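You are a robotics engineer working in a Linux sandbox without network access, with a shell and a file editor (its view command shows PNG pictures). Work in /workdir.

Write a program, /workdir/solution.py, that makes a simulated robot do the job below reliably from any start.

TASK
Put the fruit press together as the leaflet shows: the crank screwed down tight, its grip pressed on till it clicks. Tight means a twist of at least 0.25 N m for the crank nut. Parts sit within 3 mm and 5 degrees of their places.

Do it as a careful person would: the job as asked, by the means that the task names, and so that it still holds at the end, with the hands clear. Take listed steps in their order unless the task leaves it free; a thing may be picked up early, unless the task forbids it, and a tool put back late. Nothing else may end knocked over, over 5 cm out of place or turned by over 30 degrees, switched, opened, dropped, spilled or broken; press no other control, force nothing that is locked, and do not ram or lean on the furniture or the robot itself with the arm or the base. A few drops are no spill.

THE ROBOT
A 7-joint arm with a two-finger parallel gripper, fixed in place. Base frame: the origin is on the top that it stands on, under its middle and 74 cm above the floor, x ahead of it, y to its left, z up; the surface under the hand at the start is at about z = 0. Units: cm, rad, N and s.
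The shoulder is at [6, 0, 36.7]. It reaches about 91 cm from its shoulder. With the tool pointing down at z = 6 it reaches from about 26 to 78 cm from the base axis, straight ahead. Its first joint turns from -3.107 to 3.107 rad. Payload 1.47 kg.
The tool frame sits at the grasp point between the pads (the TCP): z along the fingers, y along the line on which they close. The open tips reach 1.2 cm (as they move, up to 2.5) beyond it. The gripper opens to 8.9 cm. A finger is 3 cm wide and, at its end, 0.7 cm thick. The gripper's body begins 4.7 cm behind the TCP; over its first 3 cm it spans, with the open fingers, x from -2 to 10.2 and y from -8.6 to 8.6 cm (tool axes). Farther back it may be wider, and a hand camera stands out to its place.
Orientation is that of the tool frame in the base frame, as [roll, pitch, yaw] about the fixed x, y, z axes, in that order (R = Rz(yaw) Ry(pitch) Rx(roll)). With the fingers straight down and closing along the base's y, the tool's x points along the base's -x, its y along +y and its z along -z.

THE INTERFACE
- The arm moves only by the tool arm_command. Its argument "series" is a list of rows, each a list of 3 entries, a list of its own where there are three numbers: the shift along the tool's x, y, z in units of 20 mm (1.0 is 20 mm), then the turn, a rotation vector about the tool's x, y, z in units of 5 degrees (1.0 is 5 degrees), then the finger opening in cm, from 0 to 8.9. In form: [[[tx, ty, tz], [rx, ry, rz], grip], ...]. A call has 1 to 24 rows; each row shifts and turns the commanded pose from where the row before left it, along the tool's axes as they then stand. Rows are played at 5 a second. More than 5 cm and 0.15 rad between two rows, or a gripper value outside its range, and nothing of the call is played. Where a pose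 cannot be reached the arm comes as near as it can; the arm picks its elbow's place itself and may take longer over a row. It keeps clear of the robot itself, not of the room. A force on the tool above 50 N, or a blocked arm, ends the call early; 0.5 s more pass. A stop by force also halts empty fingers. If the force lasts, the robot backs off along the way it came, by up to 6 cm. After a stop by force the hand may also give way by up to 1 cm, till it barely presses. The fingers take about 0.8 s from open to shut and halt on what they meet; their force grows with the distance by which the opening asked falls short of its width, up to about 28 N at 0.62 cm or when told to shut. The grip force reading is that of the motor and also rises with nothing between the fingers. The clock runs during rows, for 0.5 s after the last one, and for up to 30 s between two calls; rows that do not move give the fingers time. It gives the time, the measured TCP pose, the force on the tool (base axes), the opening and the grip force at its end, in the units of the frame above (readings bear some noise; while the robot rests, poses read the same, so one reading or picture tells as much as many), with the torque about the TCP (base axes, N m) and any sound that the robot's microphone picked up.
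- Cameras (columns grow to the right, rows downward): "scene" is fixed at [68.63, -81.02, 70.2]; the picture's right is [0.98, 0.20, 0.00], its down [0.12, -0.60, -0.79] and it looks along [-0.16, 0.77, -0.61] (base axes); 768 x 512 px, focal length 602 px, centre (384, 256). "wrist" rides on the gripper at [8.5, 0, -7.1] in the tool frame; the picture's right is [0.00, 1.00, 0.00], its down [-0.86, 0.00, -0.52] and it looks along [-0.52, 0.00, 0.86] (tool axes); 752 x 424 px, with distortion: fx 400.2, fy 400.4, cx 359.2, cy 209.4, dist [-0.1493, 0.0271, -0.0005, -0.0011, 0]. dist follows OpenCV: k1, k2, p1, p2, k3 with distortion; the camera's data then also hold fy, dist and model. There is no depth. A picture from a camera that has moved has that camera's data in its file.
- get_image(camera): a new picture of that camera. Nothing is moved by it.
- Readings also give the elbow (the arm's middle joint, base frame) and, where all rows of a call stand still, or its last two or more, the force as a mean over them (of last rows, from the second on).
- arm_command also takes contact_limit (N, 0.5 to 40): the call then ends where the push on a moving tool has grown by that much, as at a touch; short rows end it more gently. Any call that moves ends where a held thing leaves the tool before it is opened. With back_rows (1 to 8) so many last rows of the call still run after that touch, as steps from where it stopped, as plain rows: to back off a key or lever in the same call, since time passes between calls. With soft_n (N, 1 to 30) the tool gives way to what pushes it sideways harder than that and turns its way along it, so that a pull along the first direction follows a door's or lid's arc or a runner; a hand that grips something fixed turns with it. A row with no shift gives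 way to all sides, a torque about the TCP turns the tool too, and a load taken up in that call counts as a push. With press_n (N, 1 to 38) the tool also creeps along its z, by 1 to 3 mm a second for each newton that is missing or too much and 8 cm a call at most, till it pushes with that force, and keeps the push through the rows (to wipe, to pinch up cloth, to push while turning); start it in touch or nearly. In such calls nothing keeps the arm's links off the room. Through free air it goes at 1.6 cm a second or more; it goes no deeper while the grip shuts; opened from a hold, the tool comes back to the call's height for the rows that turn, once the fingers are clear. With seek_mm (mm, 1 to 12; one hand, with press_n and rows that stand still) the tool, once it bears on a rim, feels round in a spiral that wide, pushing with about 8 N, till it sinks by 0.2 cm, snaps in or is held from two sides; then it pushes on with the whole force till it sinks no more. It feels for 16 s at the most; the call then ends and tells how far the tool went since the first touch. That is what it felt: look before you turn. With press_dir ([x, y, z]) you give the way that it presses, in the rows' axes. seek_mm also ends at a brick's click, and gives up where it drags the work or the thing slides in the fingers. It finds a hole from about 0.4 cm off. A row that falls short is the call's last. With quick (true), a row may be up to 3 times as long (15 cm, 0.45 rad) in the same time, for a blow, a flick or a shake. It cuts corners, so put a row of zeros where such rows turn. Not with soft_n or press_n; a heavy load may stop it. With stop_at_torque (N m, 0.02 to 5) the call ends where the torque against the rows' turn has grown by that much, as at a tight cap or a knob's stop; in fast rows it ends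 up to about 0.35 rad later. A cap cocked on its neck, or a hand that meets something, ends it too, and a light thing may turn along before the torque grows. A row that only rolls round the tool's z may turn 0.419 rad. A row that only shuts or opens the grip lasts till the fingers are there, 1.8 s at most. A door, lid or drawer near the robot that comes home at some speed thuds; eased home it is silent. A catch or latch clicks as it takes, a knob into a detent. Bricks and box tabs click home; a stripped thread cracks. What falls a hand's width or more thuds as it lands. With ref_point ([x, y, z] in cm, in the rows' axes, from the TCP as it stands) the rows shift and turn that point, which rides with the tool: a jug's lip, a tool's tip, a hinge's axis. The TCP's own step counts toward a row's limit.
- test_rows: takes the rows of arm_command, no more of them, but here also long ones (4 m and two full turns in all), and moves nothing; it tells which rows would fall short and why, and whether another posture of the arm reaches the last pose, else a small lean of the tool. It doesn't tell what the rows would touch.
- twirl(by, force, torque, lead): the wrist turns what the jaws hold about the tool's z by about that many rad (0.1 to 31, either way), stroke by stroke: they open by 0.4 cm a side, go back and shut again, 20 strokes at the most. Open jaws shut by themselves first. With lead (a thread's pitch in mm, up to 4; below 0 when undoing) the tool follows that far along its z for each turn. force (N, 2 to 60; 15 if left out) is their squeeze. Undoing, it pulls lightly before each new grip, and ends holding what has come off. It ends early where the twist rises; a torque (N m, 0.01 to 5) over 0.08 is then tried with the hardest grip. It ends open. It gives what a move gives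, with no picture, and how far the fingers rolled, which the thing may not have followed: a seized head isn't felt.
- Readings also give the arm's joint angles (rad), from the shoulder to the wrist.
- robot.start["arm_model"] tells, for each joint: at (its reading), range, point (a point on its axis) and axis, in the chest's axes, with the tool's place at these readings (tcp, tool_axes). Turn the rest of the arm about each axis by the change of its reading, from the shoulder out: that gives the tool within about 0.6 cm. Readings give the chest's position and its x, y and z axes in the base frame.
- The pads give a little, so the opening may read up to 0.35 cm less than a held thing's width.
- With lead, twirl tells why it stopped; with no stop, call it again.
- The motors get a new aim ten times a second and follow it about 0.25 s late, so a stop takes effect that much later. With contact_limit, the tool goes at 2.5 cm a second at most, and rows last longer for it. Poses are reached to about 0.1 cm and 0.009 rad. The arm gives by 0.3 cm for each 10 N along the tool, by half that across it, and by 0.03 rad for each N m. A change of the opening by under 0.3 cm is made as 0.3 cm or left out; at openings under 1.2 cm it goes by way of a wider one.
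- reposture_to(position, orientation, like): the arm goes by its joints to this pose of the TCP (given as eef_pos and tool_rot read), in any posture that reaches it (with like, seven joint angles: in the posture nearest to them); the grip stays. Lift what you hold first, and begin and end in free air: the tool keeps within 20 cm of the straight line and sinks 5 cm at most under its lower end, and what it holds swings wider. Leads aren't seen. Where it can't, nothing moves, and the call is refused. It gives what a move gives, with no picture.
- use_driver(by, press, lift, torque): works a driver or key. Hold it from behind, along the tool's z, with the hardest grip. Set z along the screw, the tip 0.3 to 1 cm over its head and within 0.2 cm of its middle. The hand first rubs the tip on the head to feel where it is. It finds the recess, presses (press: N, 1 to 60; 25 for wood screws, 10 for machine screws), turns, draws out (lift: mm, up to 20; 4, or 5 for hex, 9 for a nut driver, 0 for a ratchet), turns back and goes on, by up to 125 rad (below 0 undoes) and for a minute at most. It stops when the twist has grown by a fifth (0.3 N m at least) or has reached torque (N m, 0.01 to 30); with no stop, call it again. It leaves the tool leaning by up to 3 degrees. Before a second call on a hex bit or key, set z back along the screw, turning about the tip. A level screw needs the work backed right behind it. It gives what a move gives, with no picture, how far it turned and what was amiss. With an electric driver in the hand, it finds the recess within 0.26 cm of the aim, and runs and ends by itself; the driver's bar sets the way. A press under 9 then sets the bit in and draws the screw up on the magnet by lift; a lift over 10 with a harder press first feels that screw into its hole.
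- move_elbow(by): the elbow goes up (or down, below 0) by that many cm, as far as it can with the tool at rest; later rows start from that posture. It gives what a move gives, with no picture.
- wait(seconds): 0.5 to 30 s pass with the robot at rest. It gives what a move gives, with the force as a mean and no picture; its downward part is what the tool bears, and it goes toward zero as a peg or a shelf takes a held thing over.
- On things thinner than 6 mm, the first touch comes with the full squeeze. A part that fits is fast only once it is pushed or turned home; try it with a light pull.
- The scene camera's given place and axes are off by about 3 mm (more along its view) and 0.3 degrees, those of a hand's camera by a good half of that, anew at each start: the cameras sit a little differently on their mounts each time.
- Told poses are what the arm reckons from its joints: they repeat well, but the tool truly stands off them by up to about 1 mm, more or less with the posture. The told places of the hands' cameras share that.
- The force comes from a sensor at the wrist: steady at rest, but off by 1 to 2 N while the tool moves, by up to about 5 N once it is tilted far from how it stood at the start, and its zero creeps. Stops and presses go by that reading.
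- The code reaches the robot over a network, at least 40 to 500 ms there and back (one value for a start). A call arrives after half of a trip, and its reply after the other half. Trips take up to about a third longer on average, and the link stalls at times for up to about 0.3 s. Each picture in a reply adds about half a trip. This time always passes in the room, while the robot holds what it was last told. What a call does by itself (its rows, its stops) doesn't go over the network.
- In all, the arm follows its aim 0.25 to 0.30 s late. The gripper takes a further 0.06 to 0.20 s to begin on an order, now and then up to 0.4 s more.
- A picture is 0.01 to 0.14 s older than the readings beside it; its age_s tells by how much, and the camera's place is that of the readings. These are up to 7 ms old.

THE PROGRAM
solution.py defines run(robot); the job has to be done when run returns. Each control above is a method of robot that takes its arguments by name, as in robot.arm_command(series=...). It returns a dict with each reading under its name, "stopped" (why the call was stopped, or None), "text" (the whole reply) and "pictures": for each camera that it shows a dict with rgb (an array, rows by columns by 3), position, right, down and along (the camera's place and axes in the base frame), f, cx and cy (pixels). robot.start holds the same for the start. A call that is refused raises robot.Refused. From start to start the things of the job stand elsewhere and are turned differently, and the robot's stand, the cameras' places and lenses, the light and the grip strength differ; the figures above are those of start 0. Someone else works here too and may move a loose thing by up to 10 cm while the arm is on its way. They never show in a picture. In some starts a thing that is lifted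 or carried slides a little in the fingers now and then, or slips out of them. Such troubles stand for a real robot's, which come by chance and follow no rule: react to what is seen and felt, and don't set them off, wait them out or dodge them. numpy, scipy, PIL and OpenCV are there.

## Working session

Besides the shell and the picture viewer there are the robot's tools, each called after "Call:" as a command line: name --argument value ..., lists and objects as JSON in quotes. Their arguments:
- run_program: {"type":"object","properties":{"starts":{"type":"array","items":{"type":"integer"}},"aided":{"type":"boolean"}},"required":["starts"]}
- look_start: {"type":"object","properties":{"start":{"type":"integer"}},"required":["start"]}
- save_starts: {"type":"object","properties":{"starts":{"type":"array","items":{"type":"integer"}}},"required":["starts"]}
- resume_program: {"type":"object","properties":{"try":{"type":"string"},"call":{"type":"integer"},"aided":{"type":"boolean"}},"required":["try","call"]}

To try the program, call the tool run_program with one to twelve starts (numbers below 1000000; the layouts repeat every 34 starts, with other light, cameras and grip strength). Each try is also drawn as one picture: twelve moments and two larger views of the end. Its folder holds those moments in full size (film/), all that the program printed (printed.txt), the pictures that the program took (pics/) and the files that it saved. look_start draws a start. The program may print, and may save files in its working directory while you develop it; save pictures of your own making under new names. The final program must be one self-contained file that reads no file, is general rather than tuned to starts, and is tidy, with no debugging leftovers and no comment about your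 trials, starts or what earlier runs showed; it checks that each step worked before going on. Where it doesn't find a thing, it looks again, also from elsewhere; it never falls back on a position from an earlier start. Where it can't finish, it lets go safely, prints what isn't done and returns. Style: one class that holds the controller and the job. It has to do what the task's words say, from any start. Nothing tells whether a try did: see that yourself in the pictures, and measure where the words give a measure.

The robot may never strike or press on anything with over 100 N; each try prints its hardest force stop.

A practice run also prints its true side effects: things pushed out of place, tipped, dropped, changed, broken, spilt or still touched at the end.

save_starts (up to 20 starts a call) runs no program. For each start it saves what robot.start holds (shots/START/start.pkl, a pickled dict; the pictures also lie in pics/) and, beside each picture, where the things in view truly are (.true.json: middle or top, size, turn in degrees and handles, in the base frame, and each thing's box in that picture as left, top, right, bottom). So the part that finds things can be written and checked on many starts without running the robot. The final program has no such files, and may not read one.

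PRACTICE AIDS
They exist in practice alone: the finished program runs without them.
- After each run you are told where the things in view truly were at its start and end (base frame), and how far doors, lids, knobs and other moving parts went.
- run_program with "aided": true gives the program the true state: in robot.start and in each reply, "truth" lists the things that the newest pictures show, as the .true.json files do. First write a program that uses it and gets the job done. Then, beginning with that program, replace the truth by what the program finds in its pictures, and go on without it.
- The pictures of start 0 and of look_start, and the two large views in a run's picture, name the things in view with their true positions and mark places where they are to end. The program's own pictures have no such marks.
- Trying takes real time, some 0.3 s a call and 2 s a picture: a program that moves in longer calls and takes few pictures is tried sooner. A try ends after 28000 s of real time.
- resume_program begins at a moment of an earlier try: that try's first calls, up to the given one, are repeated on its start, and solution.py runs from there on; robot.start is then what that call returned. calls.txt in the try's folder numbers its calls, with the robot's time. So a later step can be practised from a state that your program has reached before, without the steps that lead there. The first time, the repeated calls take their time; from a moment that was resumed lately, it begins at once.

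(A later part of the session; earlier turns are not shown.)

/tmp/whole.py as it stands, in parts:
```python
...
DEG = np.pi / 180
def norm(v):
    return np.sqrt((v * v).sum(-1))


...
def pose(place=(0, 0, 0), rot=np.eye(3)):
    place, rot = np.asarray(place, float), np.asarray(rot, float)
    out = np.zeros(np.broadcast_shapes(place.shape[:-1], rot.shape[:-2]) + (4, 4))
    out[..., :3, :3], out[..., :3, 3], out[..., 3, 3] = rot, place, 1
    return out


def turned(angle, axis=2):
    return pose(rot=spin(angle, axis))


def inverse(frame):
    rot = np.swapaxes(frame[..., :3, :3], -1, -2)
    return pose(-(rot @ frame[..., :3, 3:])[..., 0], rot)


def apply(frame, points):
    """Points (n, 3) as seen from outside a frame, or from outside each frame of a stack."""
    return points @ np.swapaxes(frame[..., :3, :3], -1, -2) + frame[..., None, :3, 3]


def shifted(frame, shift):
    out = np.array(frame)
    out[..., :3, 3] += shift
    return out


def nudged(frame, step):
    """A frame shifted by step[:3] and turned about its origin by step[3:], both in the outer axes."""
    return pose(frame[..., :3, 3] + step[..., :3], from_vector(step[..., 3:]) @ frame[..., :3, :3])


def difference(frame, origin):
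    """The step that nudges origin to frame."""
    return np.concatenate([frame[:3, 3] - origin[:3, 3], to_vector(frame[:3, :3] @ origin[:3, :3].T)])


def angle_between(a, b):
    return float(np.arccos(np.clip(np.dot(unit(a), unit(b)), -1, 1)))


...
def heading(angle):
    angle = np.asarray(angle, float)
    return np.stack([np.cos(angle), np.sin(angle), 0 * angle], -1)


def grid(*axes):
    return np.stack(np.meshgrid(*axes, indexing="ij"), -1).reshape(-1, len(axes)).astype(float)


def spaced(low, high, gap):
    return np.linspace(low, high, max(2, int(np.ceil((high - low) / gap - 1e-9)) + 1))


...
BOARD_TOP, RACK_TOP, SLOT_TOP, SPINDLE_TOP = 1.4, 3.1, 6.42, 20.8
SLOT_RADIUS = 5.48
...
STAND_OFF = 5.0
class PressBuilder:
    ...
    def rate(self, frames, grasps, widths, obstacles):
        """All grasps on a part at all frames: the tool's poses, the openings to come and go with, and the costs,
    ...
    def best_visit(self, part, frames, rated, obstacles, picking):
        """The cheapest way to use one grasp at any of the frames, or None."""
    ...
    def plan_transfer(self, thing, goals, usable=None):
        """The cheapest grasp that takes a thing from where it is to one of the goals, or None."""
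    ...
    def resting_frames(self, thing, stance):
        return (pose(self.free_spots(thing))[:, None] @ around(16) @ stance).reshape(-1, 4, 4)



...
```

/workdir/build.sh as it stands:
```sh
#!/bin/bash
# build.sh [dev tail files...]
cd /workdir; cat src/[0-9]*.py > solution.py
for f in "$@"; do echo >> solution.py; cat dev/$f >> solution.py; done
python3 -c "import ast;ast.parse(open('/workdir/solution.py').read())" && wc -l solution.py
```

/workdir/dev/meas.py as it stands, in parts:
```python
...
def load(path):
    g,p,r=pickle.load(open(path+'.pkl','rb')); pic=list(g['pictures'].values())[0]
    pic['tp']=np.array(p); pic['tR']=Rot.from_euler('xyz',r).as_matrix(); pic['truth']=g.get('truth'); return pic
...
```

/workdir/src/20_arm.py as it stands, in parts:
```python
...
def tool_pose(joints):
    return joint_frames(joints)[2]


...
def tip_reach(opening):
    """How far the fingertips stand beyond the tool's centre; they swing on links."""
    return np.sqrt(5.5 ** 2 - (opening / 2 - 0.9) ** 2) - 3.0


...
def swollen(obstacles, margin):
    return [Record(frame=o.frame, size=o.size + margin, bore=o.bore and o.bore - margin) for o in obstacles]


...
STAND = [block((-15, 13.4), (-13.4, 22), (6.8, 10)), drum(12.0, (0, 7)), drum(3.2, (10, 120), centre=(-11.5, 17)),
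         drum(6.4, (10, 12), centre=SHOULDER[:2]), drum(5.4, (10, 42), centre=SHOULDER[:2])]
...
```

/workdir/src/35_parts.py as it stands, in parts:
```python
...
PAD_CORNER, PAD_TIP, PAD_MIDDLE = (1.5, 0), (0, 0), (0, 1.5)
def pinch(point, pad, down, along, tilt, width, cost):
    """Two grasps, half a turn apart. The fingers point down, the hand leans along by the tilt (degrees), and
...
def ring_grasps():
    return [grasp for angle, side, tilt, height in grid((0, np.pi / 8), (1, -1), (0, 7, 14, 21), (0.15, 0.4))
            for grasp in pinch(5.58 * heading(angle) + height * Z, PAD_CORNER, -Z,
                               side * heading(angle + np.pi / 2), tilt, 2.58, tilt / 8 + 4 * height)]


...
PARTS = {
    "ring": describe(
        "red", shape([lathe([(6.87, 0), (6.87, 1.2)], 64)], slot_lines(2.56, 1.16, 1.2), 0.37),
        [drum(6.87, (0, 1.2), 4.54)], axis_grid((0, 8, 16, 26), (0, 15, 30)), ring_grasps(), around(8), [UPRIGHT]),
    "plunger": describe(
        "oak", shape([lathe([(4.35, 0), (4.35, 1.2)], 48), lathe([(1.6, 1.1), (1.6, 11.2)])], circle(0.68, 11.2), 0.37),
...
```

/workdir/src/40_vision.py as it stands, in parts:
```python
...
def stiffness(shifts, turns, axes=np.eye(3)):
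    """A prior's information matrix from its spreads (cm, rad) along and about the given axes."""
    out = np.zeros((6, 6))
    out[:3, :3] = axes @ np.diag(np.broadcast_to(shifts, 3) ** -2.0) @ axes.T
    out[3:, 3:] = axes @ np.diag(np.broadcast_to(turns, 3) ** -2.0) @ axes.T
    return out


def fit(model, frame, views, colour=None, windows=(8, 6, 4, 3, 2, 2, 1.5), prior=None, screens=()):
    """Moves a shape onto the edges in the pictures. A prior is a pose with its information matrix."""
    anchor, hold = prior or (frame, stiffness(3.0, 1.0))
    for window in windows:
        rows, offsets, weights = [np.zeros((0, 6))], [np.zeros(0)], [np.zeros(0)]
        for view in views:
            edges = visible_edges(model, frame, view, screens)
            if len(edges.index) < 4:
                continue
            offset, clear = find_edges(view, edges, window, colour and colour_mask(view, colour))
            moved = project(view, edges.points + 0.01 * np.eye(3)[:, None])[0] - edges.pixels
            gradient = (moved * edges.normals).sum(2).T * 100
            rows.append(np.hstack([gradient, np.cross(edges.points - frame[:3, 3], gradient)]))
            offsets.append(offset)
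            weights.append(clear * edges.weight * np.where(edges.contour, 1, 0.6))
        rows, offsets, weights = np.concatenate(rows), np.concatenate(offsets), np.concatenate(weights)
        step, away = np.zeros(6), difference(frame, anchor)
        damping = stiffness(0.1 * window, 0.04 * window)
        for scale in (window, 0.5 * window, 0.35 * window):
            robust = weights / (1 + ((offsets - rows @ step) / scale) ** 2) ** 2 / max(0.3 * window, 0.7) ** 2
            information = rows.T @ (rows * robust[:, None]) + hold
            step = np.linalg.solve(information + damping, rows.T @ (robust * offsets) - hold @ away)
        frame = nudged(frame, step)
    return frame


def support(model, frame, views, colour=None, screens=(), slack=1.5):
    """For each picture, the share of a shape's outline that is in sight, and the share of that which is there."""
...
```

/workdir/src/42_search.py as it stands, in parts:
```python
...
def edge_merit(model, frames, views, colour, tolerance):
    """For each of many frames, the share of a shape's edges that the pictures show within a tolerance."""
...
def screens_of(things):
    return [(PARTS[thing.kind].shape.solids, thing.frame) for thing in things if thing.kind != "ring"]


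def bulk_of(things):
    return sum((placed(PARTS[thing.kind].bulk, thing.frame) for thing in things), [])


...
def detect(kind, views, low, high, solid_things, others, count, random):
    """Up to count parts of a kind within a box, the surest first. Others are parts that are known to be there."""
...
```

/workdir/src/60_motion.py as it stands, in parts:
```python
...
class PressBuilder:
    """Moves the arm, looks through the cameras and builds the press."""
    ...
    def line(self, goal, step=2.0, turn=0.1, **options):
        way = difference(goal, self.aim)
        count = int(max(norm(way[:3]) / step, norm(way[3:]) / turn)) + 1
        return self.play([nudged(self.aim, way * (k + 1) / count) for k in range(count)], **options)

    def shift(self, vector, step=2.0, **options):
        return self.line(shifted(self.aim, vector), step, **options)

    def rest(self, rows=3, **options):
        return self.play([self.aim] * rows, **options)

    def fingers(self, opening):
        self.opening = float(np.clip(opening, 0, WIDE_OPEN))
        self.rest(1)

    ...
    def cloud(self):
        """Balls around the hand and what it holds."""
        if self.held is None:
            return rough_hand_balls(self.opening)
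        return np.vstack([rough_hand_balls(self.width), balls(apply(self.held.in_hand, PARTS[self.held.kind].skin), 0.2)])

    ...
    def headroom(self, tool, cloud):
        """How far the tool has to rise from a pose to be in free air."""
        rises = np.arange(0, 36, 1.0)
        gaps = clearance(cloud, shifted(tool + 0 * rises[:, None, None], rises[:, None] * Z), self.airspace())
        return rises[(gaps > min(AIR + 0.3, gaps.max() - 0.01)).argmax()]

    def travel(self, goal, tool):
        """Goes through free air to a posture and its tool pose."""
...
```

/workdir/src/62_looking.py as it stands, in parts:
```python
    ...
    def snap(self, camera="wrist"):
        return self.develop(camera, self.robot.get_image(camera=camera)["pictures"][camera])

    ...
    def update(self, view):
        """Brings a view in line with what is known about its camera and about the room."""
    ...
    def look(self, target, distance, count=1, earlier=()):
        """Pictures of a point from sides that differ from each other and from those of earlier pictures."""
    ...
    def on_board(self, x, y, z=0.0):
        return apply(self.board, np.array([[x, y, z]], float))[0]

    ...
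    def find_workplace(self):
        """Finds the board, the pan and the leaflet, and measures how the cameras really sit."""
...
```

```bash
cd /workdir && python3 - <<'EOF'
p='src/35_parts.py'; s=open(p).read()
s=s.replace('''pinch(5.58 * heading(angle) + height * Z, PAD_CORNER, -Z,''','''pinch(5.58 * heading(angle) + (height + 1.5 * np.sin(tilt * DEG)) * Z, PAD_TIP, -Z,''').replace("(0, 7, 14, 21), (0.15, 0.4)","(0, 7, 14), (0.15, 0.4)")
open(p,'w').write(s)
EOF
cat > src/63_finding.py <<'EOF'
    # Keeping track of the parts

    def missing(self, kind):
        return PARTS[kind].count - sum(thing.kind == kind for thing in self.loose + self.built + [self.held] if thing)

    def remeasure(self, thing, views, windows=(6, 4, 3, 2, 2, 1.5)):
        """Fits a known thing to new pictures. Gives its frame and, per picture, how much is in sight and found."""
        part = PARTS[thing.kind]
        screens = screens_of(other for other in self.loose + self.built if other is not thing)
        frame = fit(part.shape, thing.frame, views, part.colour, windows, (thing.frame, stiffness(0.5, 0.15)), screens)
        return frame, support(part.shape, frame, views, part.colour, screens).T

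    def take_stock(self, centre, radius, views):
        """Measures the loose things near a point anew, forgets those that are gone and looks for missing ones."""
        for thing in [thing for thing in self.loose if norm(middle(thing) - centre) < radius]:
            frame, (share, found) = self.remeasure(thing, views)
            if share.sum() > 0.8:
                thing.frame, thing.quality = frame, share @ found / (share.sum() + 0.1)
                if thing.quality < 0.55:
                    self.forget(thing)
        low, high = np.append(centre[:2] - radius, 0.2), np.append(centre[:2] + radius, 17)
        for kind in PARTS:
            if self.missing(kind) > 0:
                self.loose += detect(kind, views, low, high, self.room + swollen(STAND, 1.0), self.loose + self.built,
                                     self.missing(kind), self.random)

    def forget(self, thing):
        self.loose = [other for other in self.loose if other is not thing]

    def inspect(self, centre, radius, distance, count):
        views = self.look(centre, distance, count)
        if len(views) > 1:
            self.take_stock(centre, radius, views)
        return views

    def survey(self):
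        self.inspect(self.on_board(28, 2, 2), 27, 38, 3)
        self.inspect(self.on_board(-26, 4, 2), 29, 38, 4)

    def search(self, kind):
        """Looks over the whole table, region by region, till a further loose part of a kind turns up."""
        known = sum(thing.kind == kind for thing in self.loose)
        regions = [(-18, -4), (-36, 12), (-18, 14), (-36, -6), (0, -14), (0, 10), (-52, 2), (-26, -22), (-30, 28)]
        sides = (1, -1) if kind in ("stave", "washer", "grip") else (-1, 1)
        for side, (x, y) in ((side, region) for side in sides for region in regions):
            self.inspect(self.on_board(side * x, y, 2), 16, 30, 3)
            if sum(thing.kind == kind for thing in self.loose) > known:
                return True
        return False

EOF
python3 - <<'EOF'
p='/workdir/src/42_search.py'; s=open(p).read()
s=s.replace('''def bulk_of(''','''def middle(thing):
    return apply(thing.frame, PARTS[thing.kind].middle[None])[0]


def bulk_of(''')
open(p,'w').write(s)
EOF
cat > src/66_handling.py <<'EOF'
    # Taking and putting

    def creep(self, goal, limit=4.0, step=0.2):
        """Goes to a pose in short steps and stops at a touch. Tells how far from the pose the tool is left."""
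        self.line(goal, step, contact_limit=limit)
        return norm(goal[:3, 3] - self.tool[:3, 3]) if self.stopped else 0.0

    def withdraw(self, distance=STAND_OFF):
        self.line(self.aim @ pose(-distance * Z), 1.0, contact_limit=12)

    def take(self, plan, views):
        """Grasps a thing as planned and lifts it. Tells whether it is in the fingers."""
        thing, part, visit = plan.thing, PARTS[plan.thing.kind], plan.pick
        grasp, width = inverse(thing.frame) @ visit.tool, part.widths[plan.grasp]
        self.fingers(visit.opening)
        if not (self.travel(visit.joints, visit.start) and self.line(visit.back, 1.5)):
            return False
        frame, (share, found) = self.remeasure(thing, views + [self.snap()], (4, 3, 2, 2, 1.5))
        if share[-1] > 0.2 and found[-1] < 0.5:
            return False
        thing.frame = frame
        tool = shifted(visit.tool, middle(thing) - apply(visit.tool @ inverse(grasp), part.middle[None])[0])
        self.line(tool @ pose(-3 * Z), 1.0)
        if self.creep(tool @ pose(-0.8 * Z), step=0.4) > 0 or self.creep(tool, step=0.16) > 0.35:
            self.line(visit.back, 1.0)
            return False
        if self.stopped:
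            self.shift(0.15 * Z)
        self.fingers(width - 0.9)
        if not -0.55 < self.width - width < 0.3:
            self.fingers(visit.opening)
            self.line(visit.back, 1.0)
            return False
        self.forget(thing)
        self.held = Record(kind=thing.kind, in_hand=inverse(grasp), width=self.width)
        self.shift(3 * Z, 0.5, contact_limit=15)
        self.shift(self.headroom(self.aim, self.cloud()) * Z)
        return self.measure_held()

    def holding(self):
        return self.held is not None and self.width > max(self.held.width - 0.55, self.opening + 0.15)

    def measure_held(self, view=None):
        """Measures how the held thing sits between the fingers. Tells whether it is there and was found."""
        if not self.holding():
            return False
        held, part, view = self.held, PARTS[self.held.kind], view or self.snap()
        screens, centre = screens_of(self.built), pose(view.tool[:3, 3] + view.tool[:3, 2] * (tip_reach(self.width) - 1))
        local = inverse(view.tool @ held.in_hand) @ centre
        best = None
        for spread in (1, 6):
            frame = view.tool @ held.in_hand
            if spread > 1:
                steps = grid(spaced(-1.5, 1.5, 0.25), [0], spaced(-1, 2, 0.25), [0], spaced(-0.9, 0.9, 0.04), [0])
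                steps = (steps.reshape(-1, 2, 3) @ view.tool[:3, :3].T).reshape(-1, 6)
                frames = nudged(centre, steps) @ inverse(local)
                frame = frames[edge_merit(part.shape, frames, [view], part.colour, 0.1).argmax()]
            hold = stiffness(np.array([0.1 * spread, 0.05, 0.1 * spread]), np.array([0.015, 0.04 * spread, 0.015]), view.tool[:3, :3])
            frame = fit(part.shape, frame, [view], part.colour, (8, 6, 4, 3, 2, 2, 1.5),
                        (frame, about(hold, centre[:3, 3] - frame[:3, 3])), screens)
            found = support(part.shape, frame, [view], part.colour, screens)[0, 1]
            best = (found, frame) if best is None or found > best[0] + 0.08 else best
            if found > 0.75:
                break
        held.quality = best[0]
        if held.quality > 0.5:
            held.in_hand = inverse(view.tool) @ best[1]
        return held.quality > 0.5

    def plan_put(self, goals):
        part, obstacles = PARTS[self.held.kind], self.obstacles()
        rated = self.rate(goals, inverse(self.held.in_hand)[None], np.array([self.held.width + 0.15]), obstacles)
        return self.best_visit(part, goals, [column[:, 0] for column in rated], obstacles, False)

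    def hold_at(self, frame):
        """The tool pose that brings the held thing to a frame."""
        return frame @ inverse(self.held.in_hand)

    def bring_over(self, goals, height):
        """Carries the held thing to a height over the handiest of the goals. Gives that visit, or None."""
        for _ in range(3):
            visit = self.plan_put(goals)
            if visit is None or not (self.travel(visit.joints, visit.start) and self.measure_held()):
                return None
            if norm(difference(self.hold_at(visit.frame), visit.tool) * [1, 1, 1, 8, 8, 8]) < 0.8:
                self.line(self.hold_at(shifted(visit.frame, (height + 1.5) * Z)), 1.5)
                self.line(self.hold_at(shifted(visit.frame, height * Z)), 0.5)
                return visit if self.measure_held() else None
        return None

    def let_go(self, visit):
        """Opens the fingers and takes the hand away. Gives the thing as it is thought to stand."""
        thing = Record(kind=self.held.kind, frame=self.tool @ self.held.in_hand, quality=0.0)
        self.held = None
        self.fingers(visit.opening)
        self.withdraw()
        return thing

    def set_down(self, goals):
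        """Sets the held thing down on a level place."""
        visit = self.bring_over(goals, 0.8)
        if visit is None:
            return False
        self.line(self.hold_at(shifted(visit.frame, 0.4 * Z)), 0.5)
        self.creep(self.hold_at(shifted(visit.frame, -0.5 * Z)), 2.0, 0.05)
        self.loose.append(self.let_go(visit))
        return True

    def insert(self, visit, depth):
        """Lowers the held thing into its seat, whose mouth lies by depth above. Tells whether it got there."""
        for _ in range(3):
            self.line(self.hold_at(shifted(visit.frame, (depth + 0.3) * Z)), 0.5)
            self.creep(self.hold_at(shifted(visit.frame, max(depth - 1.0, -0.4) * Z)), 3.0, 0.1)
            if not self.stopped:
                self.creep(self.hold_at(shifted(visit.frame, -0.4 * Z)), 4.0, 0.2)
            short = (self.tool @ self.held.in_hand)[2, 3] - visit.frame[2, 3]
            if short > 0.35:
                self.rest(3, press_n=8, seek_mm=4, press_dir=(-self.tool[2, :3]).tolist())
                short = (self.tool @ self.held.in_hand)[2, 3] - visit.frame[2, 3]
            if short < 0.35:
                return True
            self.line(self.hold_at(shifted(visit.frame, (depth + 0.8) * Z)), 0.5)
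            if not self.measure_held():
                return False
        return False

EOF
python3 - <<'EOF'
p='/workdir/src/40_vision.py'; s=open(p).read()
s=s.replace('''def fit(model''','''def about(information, lever):
    """An information matrix for a point at a lever from a frame's origin, restated for the origin."""
    carry = np.eye(6)
    carry[:3, 3:] = np.cross(np.eye(3), lever).T
    return carry.T @ information @ carry


def fit(model''')
open(p,'w').write(s)
EOF
cat > dev/spy.py <<'EOF'
import pickle,time,os,functools
np.set_printoptions(precision=2,suppress=True,linewidth=200)
_print=print; _log=open('log.txt','w',buffering=1)
def log(*a): _print(*a,file=_log)
class Spy:
    def __init__(s,r): s.r=r; s.start=r.start; s.Refused=r.Refused; s.n=0; s.truth=None; s.pics=0; s.clock=0
    def __getattr__(s,n):
        f=getattr(s.r,n)
        def g(**k):
            s.n+=1
            try: out=f(**k)
            except s.r.Refused as e: log('   REFUSED',s.n,n,{a:np.round(b,2) for a,b in k.items() if a!='series'},str(e)[:200]); raise
            s.clock=out.get('clock',s.clock)
            if out.get('truth'): s.truth=out['truth']
            if n=='get_image': s.pics+=1
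            if out.get('stopped') or 'press_n' in k or 'soft_n' in k or n=='twirl' or 'sound' in out.get('text','').lower():
                log('   call',s.n,n,{a:b for a,b in k.items() if a in('contact_limit','press_n','soft_n','seek_mm','stop_at_torque','by')},'F',np.array(out['wrist_force']),'M',np.array(out['moment']),'w',out['gripper_width'],'|',str(out.get('stopped'))[:150],'|',[l[:200] for l in out['text'].split('\n') if not l.startswith(('clock','eef_pos','tool_rot','wrist_force','moment','gripper_width','grasp_force','joint angles','elbow','chest'))][:4])
            if n=='reposture_to':
                d=np.abs(np.array(out['joint angles'])-k['like']).max()
                if d>.3: log('   posture off',s.n,np.array(k['like']),np.array(out['joint angles']))
            return out
        return g
def brief(x,b):
    if isinstance(x,Record):
        if hasattr(x,'pick'): return 'plan(%s g%d w%.1f c%.1f tilt %.0f/%.0f open %.1f/%.1f)'%(x.thing.kind,x.grasp,PARTS[x.thing.kind].widths[x.grasp],x.cost,angle_between(x.pick.tool[:3,2],-Z)/DEG,angle_between(x.put.tool[:3,2],-Z)/DEG,x.pick.opening,x.put.opening)
        if hasattr(x,'kind') and hasattr(x,'frame'): return '%s%s t%.0f q%.2f'%(x.kind,apply(inverse(b.board),middle(x)[None])[0],angle_between(x.frame[:3,2],Z)/DEG,getattr(x,'quality',0))
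        if hasattr(x,'back'): return 'visit(tilt %.0f open %.1f)'%(angle_between(x.tool[:3,2],-Z)/DEG,x.opening)
        return 'rec'
    if isinstance(x,np.ndarray): return str(x) if x.size<7 else 'arr'
    if isinstance(x,(list,tuple)): return '[%d]'%len(x)
    return '%.2f'%x if isinstance(x,float) else str(x)
_depth=[0]
def trace(name,after=None):
    f=getattr(PressBuilder,name)
    @functools.wraps(f)
    def g(b,*a,**k):
        t=time.process_time(); n=b.robot.n; old=b.held and b.held.in_hand; _depth[0]+=1
        try: out=f(b,*a,**k)
        finally: _depth[0]-=1
        log(' '*_depth[0]+'%s(%s) -> %s [calls %d-%d pic %d cpu %.0f]'%(name,', '.join(brief(x,b) for x in a),brief(out,b),n+1,b.robot.n,b.robot.pics,time.process_time()-t),after(b,old) if after else '')
        return out
    setattr(PressBuilder,name,g)
def held_info(b,old):
    if b.held is None: return 'nothing held'
    d=difference(b.held.in_hand,old) if old is not None else np.zeros(6)
    return 'q%.2f w%.2f moved %s %s'%(getattr(b.held,'quality',0),b.width,d[:3],d[3:]/DEG)
def where(b,old):
    if b.held is None: return ''
    f=inverse(b.board)@b.tool@b.held.in_hand
    return 'at %s F %s'%(f[:3,3],b.force)
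def stock(b,old): return '' if not hasattr(b,'_stock') else b._stock
def save_state(b,tag):
    pickle.dump({k:v for k,v in b.__dict__.items() if k!='robot'},open('state_%s_%d.pkl'%(tag,b.robot.n),'wb'))
def load_state(robot,path):
    b=PressBuilder.__new__(PressBuilder); b.__dict__.update(pickle.load(open(path,'rb'))); b.robot=Spy(robot); return b
for _n in ('take','plan_transfer','bring_over','let_go','set_down','insert','inspect','search'): trace(_n)
trace('measure_held',held_info); trace('creep',where)
EOF
cat > dev/e1.py <<'EOF'
def run(robot):
    b=PressBuilder(Spy(robot)); b.find_workplace(); b.survey()
    for x in b.loose: log(brief(x,b))
    save_state(b,'survey')
    for k in range(-2,1):
        seat=b.board@turned(k*np.pi/4)@pose((0,SLOT_RADIUS,SLOT_TOP+3.75)); goals=seat@PARTS['stave'].likenesses
        x=max((x for x in b.loose if x.kind=='stave'),key=lambda x:x.frame[2,3]+10*x.quality)
        views=b.inspect(middle(x),10,25,2)
        if k==-1:
            st=b.resting_frames(x,PARTS['stave'].stances[0]); p=b.plan_transfer(x,st)
            if p and b.take(p,views) and b.set_down(st):
                x=b.loose[-1]; views=b.inspect(middle(x),10,25,2); log(brief(x,b))
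        p=b.plan_transfer(x,goals)
        if p and b.take(p,views):
            v=b.bring_over(goals,2.3)
            if v:
                b.insert(v,1.5); y=b.let_go(v); b.built.append(y); vs=b.look(middle(y),25,2); f,sup=b.remeasure(y,vs); y.frame=f
                d=difference(inverse(v.frame)@f,np.eye(4)); log('SEATED',d[:3],d[3:]/DEG,sup)
        save_state(b,'k%d'%k)
EOF
./build.sh spy.py e1.py
```

```text
1654 solution.py
```

Call:
run_program --starts '[0]'

```text
start 0: the program ran to its end; ended at 279 s after 159 calls; force stops 0; side effects: fp stave1 is still touched; picture: runs/010_start0/film.png
truly, at the start (base frame, cm): oak stave middle [24.8, 49.9, 0.5], turned 177.0 degrees; oak stave middle [19.4, 35.4, 1.9], turned 139.0 degrees; oak stave middle [28.9, 23.7, 3.4], turned -135.0 degrees; oak stave middle [33.0, 20.2, 1.9], turned -134.0 degrees; oak stave middle [32.1, 20.4, 3.3], turned 168.0 degrees; oak stave middle [26.1, 27.1, 3.3], turned -159.0 degrees; oak stave middle [25.7, 15.6, 1.9], turned -114.0 degrees; oak stave middle [42.0, 18.1, 1.9], turned 131.0 degrees; slotted ring middle [52.6, -22.9, 2.0], turned -173.0 degrees; pressing plunger middle [76.9, -23.9, 7.0], turned -109.0 degrees; spacer block middle [61.2, -35.1, 2.9], turned -76.0 degrees; thrust washer middle [26.7, 7.1, 1.8], turned 158.0 degrees; crank nut middle [69.3, -12.6, 2.7], turned 47.0 degrees; crank grip middle [17.6, 13.1, 2.6], turned 149.0 degrees; press pan middle [41.5, -0.9, 11.1], turned -45.0 degrees; fruit press board middle [44.2, 1.8, 1.6], turned -45.0 degrees
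truly, at the end (base frame, cm): oak stave middle [24.8, 49.9, 0.5], turned 177.0 degrees; oak stave middle [19.4, 35.4, 16.9], turned 139.0 degrees; oak stave middle [29.2, 25.2, 2.7], turned -120.0 degrees; oak stave middle [33.0, 20.2, 1.9], turned -134.0 degrees; oak stave middle [47.9, 0.0, 10.2], turned 91.0 degrees; oak stave middle [24.9, 24.3, 3.6], turned 171.0 degrees; oak stave middle [25.7, 15.6, 1.9], turned -114.0 degrees; oak stave middle [42.0, 18.1, 1.9], turned 131.0 degrees; slotted ring middle [52.6, -22.9, 2.0], turned -173.0 degrees; pressing plunger middle [76.9, -23.9, 7.0], turned -109.0 degrees; spacer block middle [61.2, -35.1, 2.9], turned -76.0 degrees; thrust washer middle [26.7, 7.1, 1.8], turned 158.0 degrees; crank nut middle [69.3, -12.6, 2.7], turned 47.0 degrees; crank grip middle [17.6, 13.1, 2.6], turned 149.0 degrees; glazed planter middle [8.5, 72.1, 8.5], turned -45.0 degrees; fruit press board middle [44.2, 1.8, 1.6], turned -45.0 degrees
```

```bash
cd /workdir && ls runs/010_start0 && cat runs/010_start0/log.txt | cut -c1-330
```

```text
calls.txt
film
film.png
log.txt
pics
printed.txt
solution.py
state_k-1_139.pkl
state_k-2_75.pkl
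state_k0_159.pkl
state_survey_53.pkl
inspect([ 63.55 -18.39   2.  ], 27, 38, 3) -> [3] [calls 34-40 pic 11 cpu 10] 
inspect([26.81 21.24  2.  ], 29, 38, 4) -> [4] [calls 41-53 pic 15 cpu 15] 
ring[23.4  -9.01  1.97] t0 q0.94
plunger[41.27  7.44  6.93] t0 q0.93
spacer[ 38.09 -11.51   2.88] t0 q0.88
nut[27.97 10.    2.58] t90 q0.80
washer[-16.19  -6.12   1.82] t3 q0.91
grip[-26.85  -8.32   2.62] t81 q0.79
stave[-22.9   -0.84   1.95] t90 q0.92
stave[-30.85   7.56   3.31] t74 q0.91
stave[-41.25   8.66   1.96] t90 q0.88
stave[-13.03  12.35   2.4 ] t90 q0.76
stave[-26.55   7.06   3.44] t72 q0.83
stave[-21.77   7.05   3.37] t99 q0.77
inspect([25.9  27.19  3.32], 10, 25, 2) -> [2] [calls 54-59 pic 17 cpu 2] 
plan_transfer(stave[-30.89   7.59   3.32] t74 q0.74, arr) -> plan(stave g89 w3.3 c4.3 tilt 24/50 open 5.5/5.5) [calls 60-59 pic 17 cpu 1] 
 creep(arr) -> 0.00 [calls 68-68 pic 18 cpu 0] 
 creep(arr) -> 0.00 [calls 69-69 pic 18 cpu 0] 
 measure_held() -> True [calls 73-73 pic 19 cpu 0] q0.95 w3.27 moved [-0.17  0.03  0.24] [-0.11 -2.29 -0.44]
take(plan(stave g89 w3.3 c4.3 tilt 24/50 open 5.5/5.5), [2]) -> True [calls 60-73 pic 19 cpu 0] 
   REFUSED 75 reposture_to {'position': array([ 69.26, -15.28,  40.9 ]), 'like': array([-0.06,  0.15, -0.17,  1.96, -1.06,  0.32,  0.84]), 'orientation': array([ 2.63, -0.8 ,  0.06])} it found no way there; nothing moved
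bring_over(arr, 2.30) -> None [calls 74-75 pic 19 cpu 0] 
   REFUSED 76 reposture_to {'position': array([54.21, 20.37, 32.98]), 'like': array([ 0.48, -0.12, -0.09,  2.41, -0.89,  0.27,  0.31]), 'orientation': array([ 2.6 , -0.46,  1.  ])} it found no way there; nothing moved
   REFUSED 77 reposture_to {'position': array([54.02, 20.25, 32.98]), 'like': array([ 0.49, -0.12, -0.09,  2.41, -0.85,  0.3 ,  0.03]), 'orientation': array([ 2.52, -0.31,  1.22])} it found no way there; nothing moved
   REFUSED 78 reposture_to {'position': array([54.42, 19.96, 32.96]), 'like': array([ 0.46, -0.12, -0.08,  2.41, -0.92,  0.27,  0.58]), 'orientation': array([ 2.71, -0.58,  0.75])} it found no way there; nothing moved
   REFUSED 79 reposture_to {'position': array([57.71, 19.4 , 34.3 ]), 'like': array([ 0.38, -0.05, -0.08,  2.33, -1.15,  0.16,  0.17]), 'orientation': array([ 2.39, -0.33,  1.34])} it found no way there; nothing moved
   REFUSED 80 reposture_to {'position': array([54.58, 19.16, 32.95]), 'like': array([ 0.44, -0.12, -0.07,  2.41, -0.95,  0.29,  0.86]), 'orientation': array([ 2.86, -0.67,  0.46])} it found no way there; nothing moved
   REFUSED 81 reposture_to {'position': array([47.89, 23.47, 34.44]), 'like': array([ 0.67, -0.3 , -0.2 ,  2.56, -1.16,  0.23,  0.44]), 'orientation': array([ 2.5 , -0.5 ,  1.24])} it found no way there; nothing moved
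   REFUSED 82 reposture_to {'position': array([48.97, 26.13, 32.68]), 'like': array([ 0.6 , -0.18, -0.08,  2.48, -1.13,  0.25,  0.72]), 'orientation': array([ 2.64, -0.59,  0.98])} it found no way there; nothing moved
   REFUSED 83 reposture_to {'position': array([30.87, 18.58, 25.68]), 'like': array([-0.2 , -0.25,  0.5 ,  2.51, -2.54, -0.67,  1.96]), 'orientation': array([ 3.14, -0.36,  1.05])} it found no way there; nothing moved
   REFUSED 84 reposture_to {'position': array([60.95, 14.02, 33.42]), 'like': array([ 0.35,  0.01, -0.15,  2.28, -1.08,  0.18,  0.31]), 'orientation': array([ 2.47, -0.44,  1.06])} it found no way there; nothing moved
   REFUSED 91 reposture_to {'position': array([30.31, 33.35, 30.75]), 'like': array([ 0.12, -0.5 ,  0.6 ,  2.65, -1.89, -0.24,  1.1 ]), 'orientation': array([ 2.42, -0.43,  1.84])} it found no way there; nothing moved
   REFUSED 92 reposture_to {'position': array([33.98, 27.79, 30.77]), 'like': array([ 0.16, -0.49,  0.33,  2.73, -1.81, -0.27,  0.55]), 'orientation': array([ 2.37, -0.24,  2.  ])} it found no way there; nothing moved
inspect([31.96 20.47  3.43], 10, 25, 2) -> [2] [calls 76-94 pic 21 cpu 4] 
plan_transfer(stave[-21.83   7.3    3.69] t93 q0.07, arr) -> plan(stave g50 w3.3 c3.0 tilt 34/60 open 5.5/5.5) [calls 95-94 pic 21 cpu 10] 
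take(plan(stave g50 w3.3 c3.0 tilt 34/60 open 5.5/5.5), [2]) -> False [calls 95-99 pic 22 cpu 0] 
plan_transfer(stave[-21.83   7.3    3.69] t93 q0.07, arr) -> plan(stave g81 w3.3 c3.7 tilt 38/50 open 5.5/5.5) [calls 100-99 pic 22 cpu 1] 
 creep(arr) -> 0.00 [calls 108-108 pic 23 cpu 0] at [-21.41   6.81   3.6 ] F [ 0.3 -1.1 -0.1]
 creep(arr) -> 0.00 [calls 109-109 pic 23 cpu 0] at [-21.75   7.12   3.01] F [ 0.  -1.1 -0.1]
 measure_held() -> True [calls 113-113 pic 24 cpu 0] q0.56 w3.37 moved [ 0.09  0.01 -0.05] [-0.23  0.63  0.09]
take(plan(stave g81 w3.3 c3.7 tilt 38/50 open 5.5/5.5), [2]) -> True [calls 100-113 pic 24 cpu 1] 
 measure_held() -> True [calls 117-117 pic 25 cpu 0] q0.80 w3.33 moved [-0.23  0.08  0.65] [-0.95 -8.81  0.47]
 measure_held() -> True [calls 120-120 pic 26 cpu 0] q0.75 w3.33 moved [-0.  0.  0.] [-0.07 -0.11  0.08]
 measure_held() -> True [calls 123-123 pic 27 cpu 0] q0.70 w3.33 moved [-0.01  0.    0.01] [-0.1   0.07 -0.07]
bring_over(arr, 2.30) -> visit(tilt 42 open 5.7) [calls 114-123 pic 27 cpu 1] 
   call 125 arm_command {'contact_limit': 3.0} F [ 0.1 -0.1  0.6] M [ 0.    0.07 -0.01] w 3.33 | stopped in row 10: the force on the tool changed by as much as was asked; the commanded pose now lies on the row's line, as far along as the tool got | ["joints allow a turn about the tool's z of: [3.665, -3.665]", "stopped in row 10
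 creep(arr, 3.00, 0.10) -> 0.68 [calls 125-125 pic 27 cpu 0] at [ 3.9   3.9  11.34] F [ 0.1 -0.1  0.6]
   call 126 arm_command {'press_n': 8, 'seek_mm': 4} F [-0.6 -2.5  7.7] M [-0.21  0.2  -0.04] w 3.33 | None | ['mean force: [-0.17, -0.4, 7.64]', "joints allow a turn about the tool's z of: [3.84, -3.665]", 'the tool went since the first touch: [-0.32, 0.16, -0.32]']
 measure_held() -> True [calls 128-128 pic 28 cpu 0] q0.77 w3.33 moved [-0.09 -0.02 -0.31] [ 0.33  1.26 -0.23]
   call 130 arm_command {'contact_limit': 3.0} F [-0.1 -0.2  0.6] M [ 0.03  0.01 -0.02] w 3.33 | stopped in row 7: the force on the tool changed by as much as was asked; the commanded pose now lies on the row's line, as far along as the tool got | ["joints allow a turn about the tool's z of: [3.665, -3.665]", "stopped in row 7: 
 creep(arr, 3.00, 0.10) -> 0.66 [calls 130-130 pic 28 cpu 0] at [ 3.71  4.   11.3 ] F [-0.1 -0.2  0.6]
   call 131 arm_command {'press_n': 8, 'seek_mm': 4} F [-0.2 -0.1  0.8] M [ 0.05 -0.01 -0.06] w 3.27 | stopped in row 3: it sank and bears again, or is held from two sides; the commanded pose is now the measured one | ['mean force: [-0.26, -0.26, 6.86]', "joints allow a turn about the tool's z of: [3.665, -3.665]", 'the tool wen
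insert(visit(tilt 42 open 5.7), 1.50) -> True [calls 124-131 pic 28 cpu 0] 
let_go(visit(tilt 42 open 5.7)) -> stave[3.9  3.58 9.73] t179 q0.00 [calls 132-133 pic 28 cpu 0] 
SEATED [-0.07  0.01 -0.  ] [ 0.16 -0.09 -1.8 ] [[0.88 0.88]
 [0.9  0.89]]
inspect([19.34 35.33  1.96], 10, 25, 2) -> [2] [calls 140-145 pic 32 cpu 2] 
plan_transfer(stave[-41.25   8.64   1.92] t90 q0.85, arr) -> plan(stave g85 w3.3 c4.3 tilt 40/50 open 5.5/5.5) [calls 146-145 pic 32 cpu 1] 
 creep(arr) -> 0.00 [calls 153-153 pic 33 cpu 0] 
 creep(arr) -> 0.00 [calls 154-154 pic 33 cpu 0] 
 measure_held() -> True [calls 158-158 pic 34 cpu 0] q0.87 w3.27 moved [-0.01  0.03  0.21] [ 0.05  1.12 -0.32]
take(plan(stave g85 w3.3 c4.3 tilt 40/50 open 5.5/5.5), [2]) -> True [calls 146-158 pic 34 cpu 0] 
   REFUSED 159 reposture_to {'position': array([18.46, 48.96, 25.19]), 'like': array([ 1.31,  0.01,  0.06,  2.47,  0.82,  0.16, -0.27]), 'orientation': array([-2.74, -0.41,  0.78])} it found no way there; nothing moved
bring_over(arr, 2.30) -> None [calls 159-159 pic 34 cpu 0] 
```

```bash
cd /workdir && sed -n 72,94p runs/010_start0/calls.txt | cut -c1-260; grep -h "REFUSED" -B1 -A1 runs/00*/printed.txt | cut -c1-260 | head -20
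```

```text
72 131.6 s arm_command
73 131.7 s get_image
74 134.6 s reposture_to
75 137.5 s reposture_to
76 139.9 s reposture_to
77 141.6 s reposture_to
78 141.7 s get_image
79 143.6 s reposture_to
80 145.2 s reposture_to
81 147.5 s reposture_to
82 147.6 s get_image
83 162.7 s arm_command
84 163.6 s arm_command
85 165.3 s reposture_to
86 167.3 s arm_command
87 167.4 s get_image
88 170.0 s arm_command
89 171.8 s arm_command
90 173.3 s reposture_to
91 174.7 s reposture_to
92 176.2 s reposture_to
93 178.3 s arm_command
94 178.4 s get_image
False [ 40.16 -30.1   -0.12] 179.92 corr [ 0.12  0.03 -0.01] [-0.09 -0.14  0.02] leaf None {'wrist': array([0.79, 0.73, 0.63], dtype=float32), 'scene': array([0.66, 0.63, 0.54], dtype=float32)} cpu 2.7
REFUSED 37 reposture_to {'position': array([ 14.43, -25.88,  28.29]), 'like': array([-1.36, -0.7 ,  0.13,  2.77,  0.04,  1.04,  0.09]), 'orientation': array([ 3.09, -0.03, -1.37])} it found no way there; nothing moved
REFUSED 38 reposture_to {'position': array([  9.92, -27.52,  27.11]), 'like': array([-1.41, -0.65, -0.05,  2.78,  0.02,  0.99,  0.05]), 'orientation': array([-3.09, -0.02, -1.51])} it found no way there; nothing moved
posture off 43 [-1.4   0.   -0.15  2.12 -1.69 -0.27 -1.25] [-1.25  0.   -0.3   2.13 -1.68 -0.28 -1.26]
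```

View /workdir/runs/010_start0/film.png

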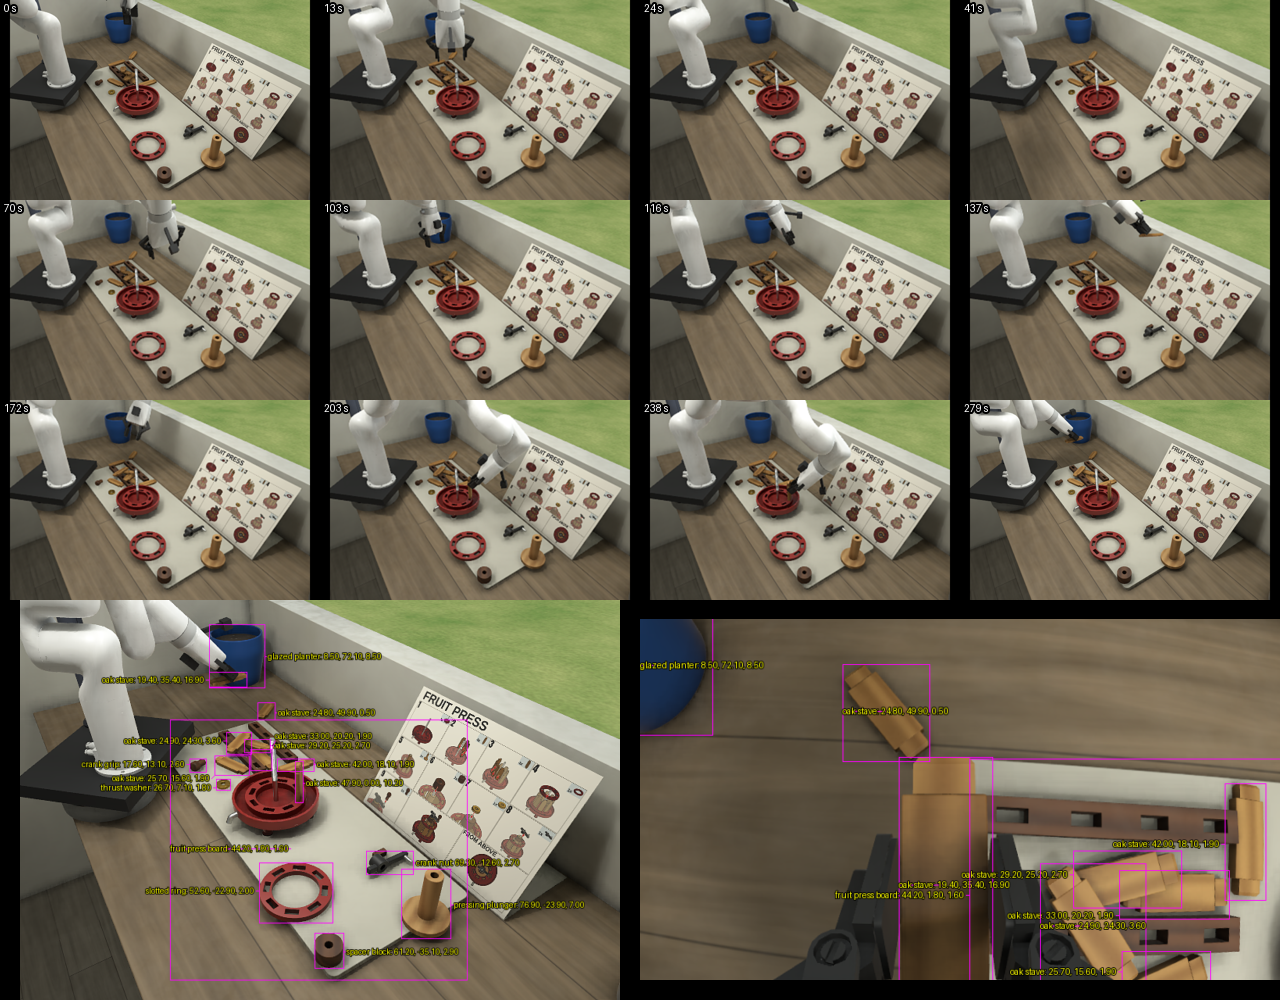

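```bash
cd /workdir && sed -i 's/except s.r.Refused as e: log(.   REFUSED.,s.n,/except s.r.Refused as e: s.n-=1; log("   REFUSED",s.n,/' dev/spy.py && cat > dev/e2.py <<'EOF'
def run(robot):
    print(os.path.exists('/workdir/runs/010_start0/state_survey_53.pkl'))
    q=np.array(robot.start['joint angles']); print('now',q,robot.start['eef_pos'],tool_pose(q)[:3,3])
    def rp(j,like=True):
        T=tool_pose(j); k=dict(position=T[:3,3].tolist(),orientation=Rotation.from_matrix(T[:3,:3]).as_euler('xyz').tolist())
        if like: k['like']=list(map(float,j))
        try: r=robot.reposture_to(**k); print('ok ',np.array(j),like,'->',np.array(r['joint angles']),r['clock']); return True
        except robot.Refused as e: print('REF',np.array(j),like,str(e)[:30]); return False
    g=np.array([-0.06,  0.15, -0.17,  1.96, -1.06,  0.32,  0.84])
    for f in (1,.5,.25,.1):
        if rp(q+f*(g-q)): rp(q)
    if rp(g,False): rp(q)
    for k in range(7):
        for d in (.3,-.3):
            if rp(q+d*np.eye(7)[k]): rp(q)
EOF
./build.sh spy.py e2.py
```

```text
1650 solution.py
```

Call:
resume_program --try "010_start0" --call 74

```text
start 0: the program ran to its end; ended at 185 s after 37 calls; force stops 0; side effects: fp stave5 is still touched; picture: runs/011_start0/film.png
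truly, at the start (base frame, cm): oak stave middle [24.8, 49.9, 0.5], turned 177.0 degrees; oak stave middle [19.4, 35.4, 1.9], turned 139.0 degrees; oak stave middle [28.9, 23.7, 3.4], turned -135.0 degrees; oak stave middle [33.0, 20.2, 1.9], turned -134.0 degrees; oak stave middle [32.1, 20.4, 3.3], turned 168.0 degrees; oak stave middle [26.1, 27.1, 3.3], turned -159.0 degrees; oak stave middle [25.7, 15.6, 1.9], turned -114.0 degrees; oak stave middle [42.0, 18.1, 1.9], turned 131.0 degrees; slotted ring middle [52.6, -22.9, 2.0], turned -173.0 degrees; pressing plunger middle [76.9, -23.9, 7.0], turned -109.0 degrees; spacer block middle [61.2, -35.1, 2.9], turned -76.0 degrees; thrust washer middle [26.7, 7.1, 1.8], turned 158.0 degrees; crank nut middle [69.3, -12.6, 2.7], turned 47.0 degrees; crank grip middle [17.6, 13.1, 2.6], turned 149.0 degrees; press pan middle [41.5, -0.9, 11.1], turned -45.0 degrees; fruit press board middle [44.2, 1.8, 1.6], turned -45.0 degrees
truly, at the end (base frame, cm): oak stave middle [24.8, 49.9, 0.5], turned 177.0 degrees; oak stave middle [19.4, 35.4, 1.9], turned 139.0 degrees; oak stave middle [28.7, 23.9, 3.4], turned -135.0 degrees; oak stave middle [33.0, 20.2, 1.9], turned -134.0 degrees; oak stave middle [32.1, 20.4, 3.3], turned 168.0 degrees; oak stave middle [62.6, 18.8, 29.0], turned 137.0 degrees; oak stave middle [25.7, 15.6, 1.9], turned -114.0 degrees; oak stave middle [42.0, 18.1, 1.9], turned 131.0 degrees; slotted ring middle [52.6, -22.9, 2.0], turned -173.0 degrees; pressing plunger middle [76.9, -23.9, 7.0], turned -109.0 degrees; spacer block middle [61.2, -35.1, 2.9], turned -76.0 degrees; thrust washer middle [26.7, 7.1, 1.8], turned 158.0 degrees; crank nut middle [69.3, -12.6, 2.7], turned 47.0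 degrees; crank grip middle [17.6, 13.1, 2.6], turned 149.0 degrees; press pan middle [41.5, -0.9, 11.1], turned -45.0 degrees; fruit press leaflet middle [83.1, 1.0, 13.3], turned -45.0 degrees
99] True -> [ 0.17  0.4  -0.08  2.23 -1.61 -0.18  0.8 ] 156.3
ok  [ 0.2   0.11 -0.1   2.18 -1.79 -0.2   0.99] True -> [ 0.17  0.08 -0.08  2.23 -1.54 -0.19  0.74] 157.5
ok  [ 0.2  -0.19 -0.1   2.18 -1.79 -0.2   0.99] True -> [ 0.21 -0.21 -0.11  2.22 -1.63 -0.19  0.82] 158.7
ok  [ 0.2   0.11 -0.1   2.18 -1.79 -0.2   0.99] True -> [ 0.2   0.1  -0.11  2.24 -1.57 -0.19  0.76] 159.8
ok  [ 0.2   0.11  0.2   2.18 -1.79 -0.2   0.99] True -> [ 0.21  0.09  0.18  2.2  -1.66 -0.2   0.86] 161.0
ok  [ 0.2   0.11 -0.1   2.18 -1.79 -0.2   0.99] True -> [ 0.17  0.11 -0.08  2.21 -1.69 -0.2   0.88] 162.2
ok  [ 0.2   0.11 -0.4   2.18 -1.79 -0.2   0.99] True -> [ 0.19  0.1  -0.4   2.2  -1.71 -0.2   0.9 ] 163.4
ok  [ 0.2   0.11 -0.1   2.18 -1.79 -0.2   0.99] True -> [ 0.32  0.09 -0.23  2.21 -1.64 -0.2   0.84] 164.6
ok  [ 0.2   0.11 -0.1   2.48 -1.79 -0.2   0.99] True -> [ 0.3   0.1  -0.21  2.52 -1.65 -0.21  0.84] 165.7
ok  [ 0.2   0.11 -0.1   2.18 -1.79 -0.2   0.99] True -> [ 0.29  0.09 -0.2   2.23 -1.56 -0.2   0.76] 167.0
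ok  [ 0.2   0.11 -0.1   1.88 -1.79 -0.2   0.99] True -> [ 0.2   0.1  -0.11  1.92 -1.63 -0.19  0.82] 168.2
ok  [ 0.2   0.11 -0.1   2.18 -1.79 -0.2   0.99] True -> [ 0.19  0.1  -0.09  2.21 -1.64 -0.2   0.83] 169.4
ok  [ 0.2   0.11 -0.1   2.18 -1.49 -0.2   0.99] True -> [ 0.19  0.1  -0.09  2.19 -1.46 -0.19  0.96] 170.5
ok  [ 0.2   0.11 -0.1   2.18 -1.79 -0.2   0.99] True -> [ 0.18  0.1  -0.09  2.23 -1.61 -0.19  0.8 ] 171.7
ok  [ 0.2   0.11 -0.1   2.18 -2.09 -0.2   0.99] True -> [ 0.25  0.1  -0.18  2.22 -1.91 -0.2   0.8 ] 173.7
ok  [ 0.2   0.11 -0.1   2.18 -1.79 -0.2   0.99] True -> [ 0.25  0.1  -0.16  2.19 -1.74 -0.2   0.93] 175.6
ok  [ 0.2   0.11 -0.1   2.18 -1.79  0.1   0.99] True -> [ 0.25  0.11 -0.16  2.18 -1.78  0.09  0.98] 176.8
ok  [ 0.2   0.11 -0.1   2.18 -1.79 -0.2   0.99] True -> [ 0.24  0.11 -0.14  2.18 -1.79 -0.2   0.99] 177.9
ok  [ 0.2   0.11 -0.1   2.18 -1.79 -0.49  0.99] True -> [ 0.21  0.11 -0.11  2.17 -1.81 -0.5   1.01] 179.1
ok  [ 0.2   0.11 -0.1   2.18 -1.79 -0.2   0.99] True -> [ 0.21  0.1  -0.12  2.19 -1.77 -0.19  0.97] 180.3
ok  [ 0.2   0.11 -0.1   2.18 -1.79 -0.2   1.29] True -> [ 0.2   0.1  -0.1   2.23 -1.62 -0.19  1.11] 181.4
ok  [ 0.2   0.11 -0.1   2.18 -1.79 -0.2   0.99] True -> [ 0.18  0.11 -0.09  2.19 -1.76 -0.2   0.95] 182.6
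ok  [ 0.2   0.11 -0.1   2.18 -1.79 -0.2   0.69] True -> [ 0.19  0.11 -0.09  2.15 -1.89 -0.2   0.8 ] 183.7
ok  [ 0.2   0.11 -0.1   2.18 -1.79 -0.2   0.99] True -> [ 0.19  0.1  -0.1   2.2  -1.74 -0.19  0.93] 184.7
```

```bash
cd /workdir && head -16 runs/011_start0/printed.txt; sed -n 70,80p runs/011_start0/calls.txt
```

```text
True
now [ 0.2   0.11 -0.1   2.18 -1.79 -0.2   0.99] [59.23, 17.15, 31.44] [59.27 17.1  31.53]
REF [-0.06  0.15 -0.17  1.96 -1.06  0.32  0.84] True it found no way there; nothing
ok  [ 0.07  0.13 -0.14  2.07 -1.43  0.06  0.92] True -> [ 0.13  0.13 -0.2   2.07 -1.42  0.06  0.91] 135.9
ok  [ 0.2   0.11 -0.1   2.18 -1.79 -0.2   0.99] True -> [ 0.19  0.1  -0.1   2.2  -1.71 -0.19  0.9 ] 137.9
ok  [ 0.14  0.12 -0.12  2.12 -1.61 -0.07  0.95] True -> [ 0.15  0.12 -0.14  2.12 -1.63 -0.07  0.97] 139.7
ok  [ 0.2   0.11 -0.1   2.18 -1.79 -0.2   0.99] True -> [ 0.15  0.11 -0.04  2.18 -1.82 -0.18  1.02] 140.8
ok  [ 0.17  0.11 -0.11  2.16 -1.72 -0.14  0.97] True -> [ 0.13  0.11 -0.06  2.15 -1.8  -0.14  1.05] 142.6
ok  [ 0.2   0.11 -0.1   2.18 -1.79 -0.2   0.99] True -> [ 0.15  0.11 -0.05  2.18 -1.8  -0.19  1.  ] 143.5
ok  [-0.06  0.15 -0.17  1.96 -1.06  0.32  0.84] False -> [-1.16  0.28  1.06  1.93 -1.37  0.54  0.98] 146.0
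ok  [ 0.2   0.11 -0.1   2.18 -1.79 -0.2   0.99] True -> [ 0.13  0.1  -0.03  2.21 -1.66 -0.19  0.85] 149.2
ok  [ 0.5   0.11 -0.1   2.18 -1.79 -0.2   0.99] True -> [ 0.52  0.1  -0.12  2.2  -1.7  -0.19  0.9 ] 150.5
ok  [ 0.2   0.11 -0.1   2.18 -1.79 -0.2   0.99] True -> [ 0.34  0.1  -0.26  2.21 -1.65 -0.2   0.85] 152.4
ok  [-0.1   0.11 -0.1   2.18 -1.79 -0.2   0.99] True -> [-0.09  0.1  -0.12  2.21 -1.68 -0.19  0.87] 153.8
ok  [ 0.2   0.11 -0.1   2.18 -1.79 -0.2   0.99] True -> [ 0.19  0.1  -0.09  2.21 -1.67 -0.19  0.86] 155.1
ok  [ 0.2   0.41 -0.1   2.18 -1.79 -0.2   0.99] True -> [ 0.17  0.4  -0.08  2.23 -1.61 -0.18  0.8 ] 156.3
70 127.7 s arm_command
71 129.6 s arm_command
72 131.6 s arm_command
73 131.7 s get_image
74 134.6 s reposture_to
75 135.9 s reposture_to
76 137.9 s reposture_to
77 139.7 s reposture_to
78 140.8 s reposture_to
79 142.6 s reposture_to
80 143.5 s reposture_to
```

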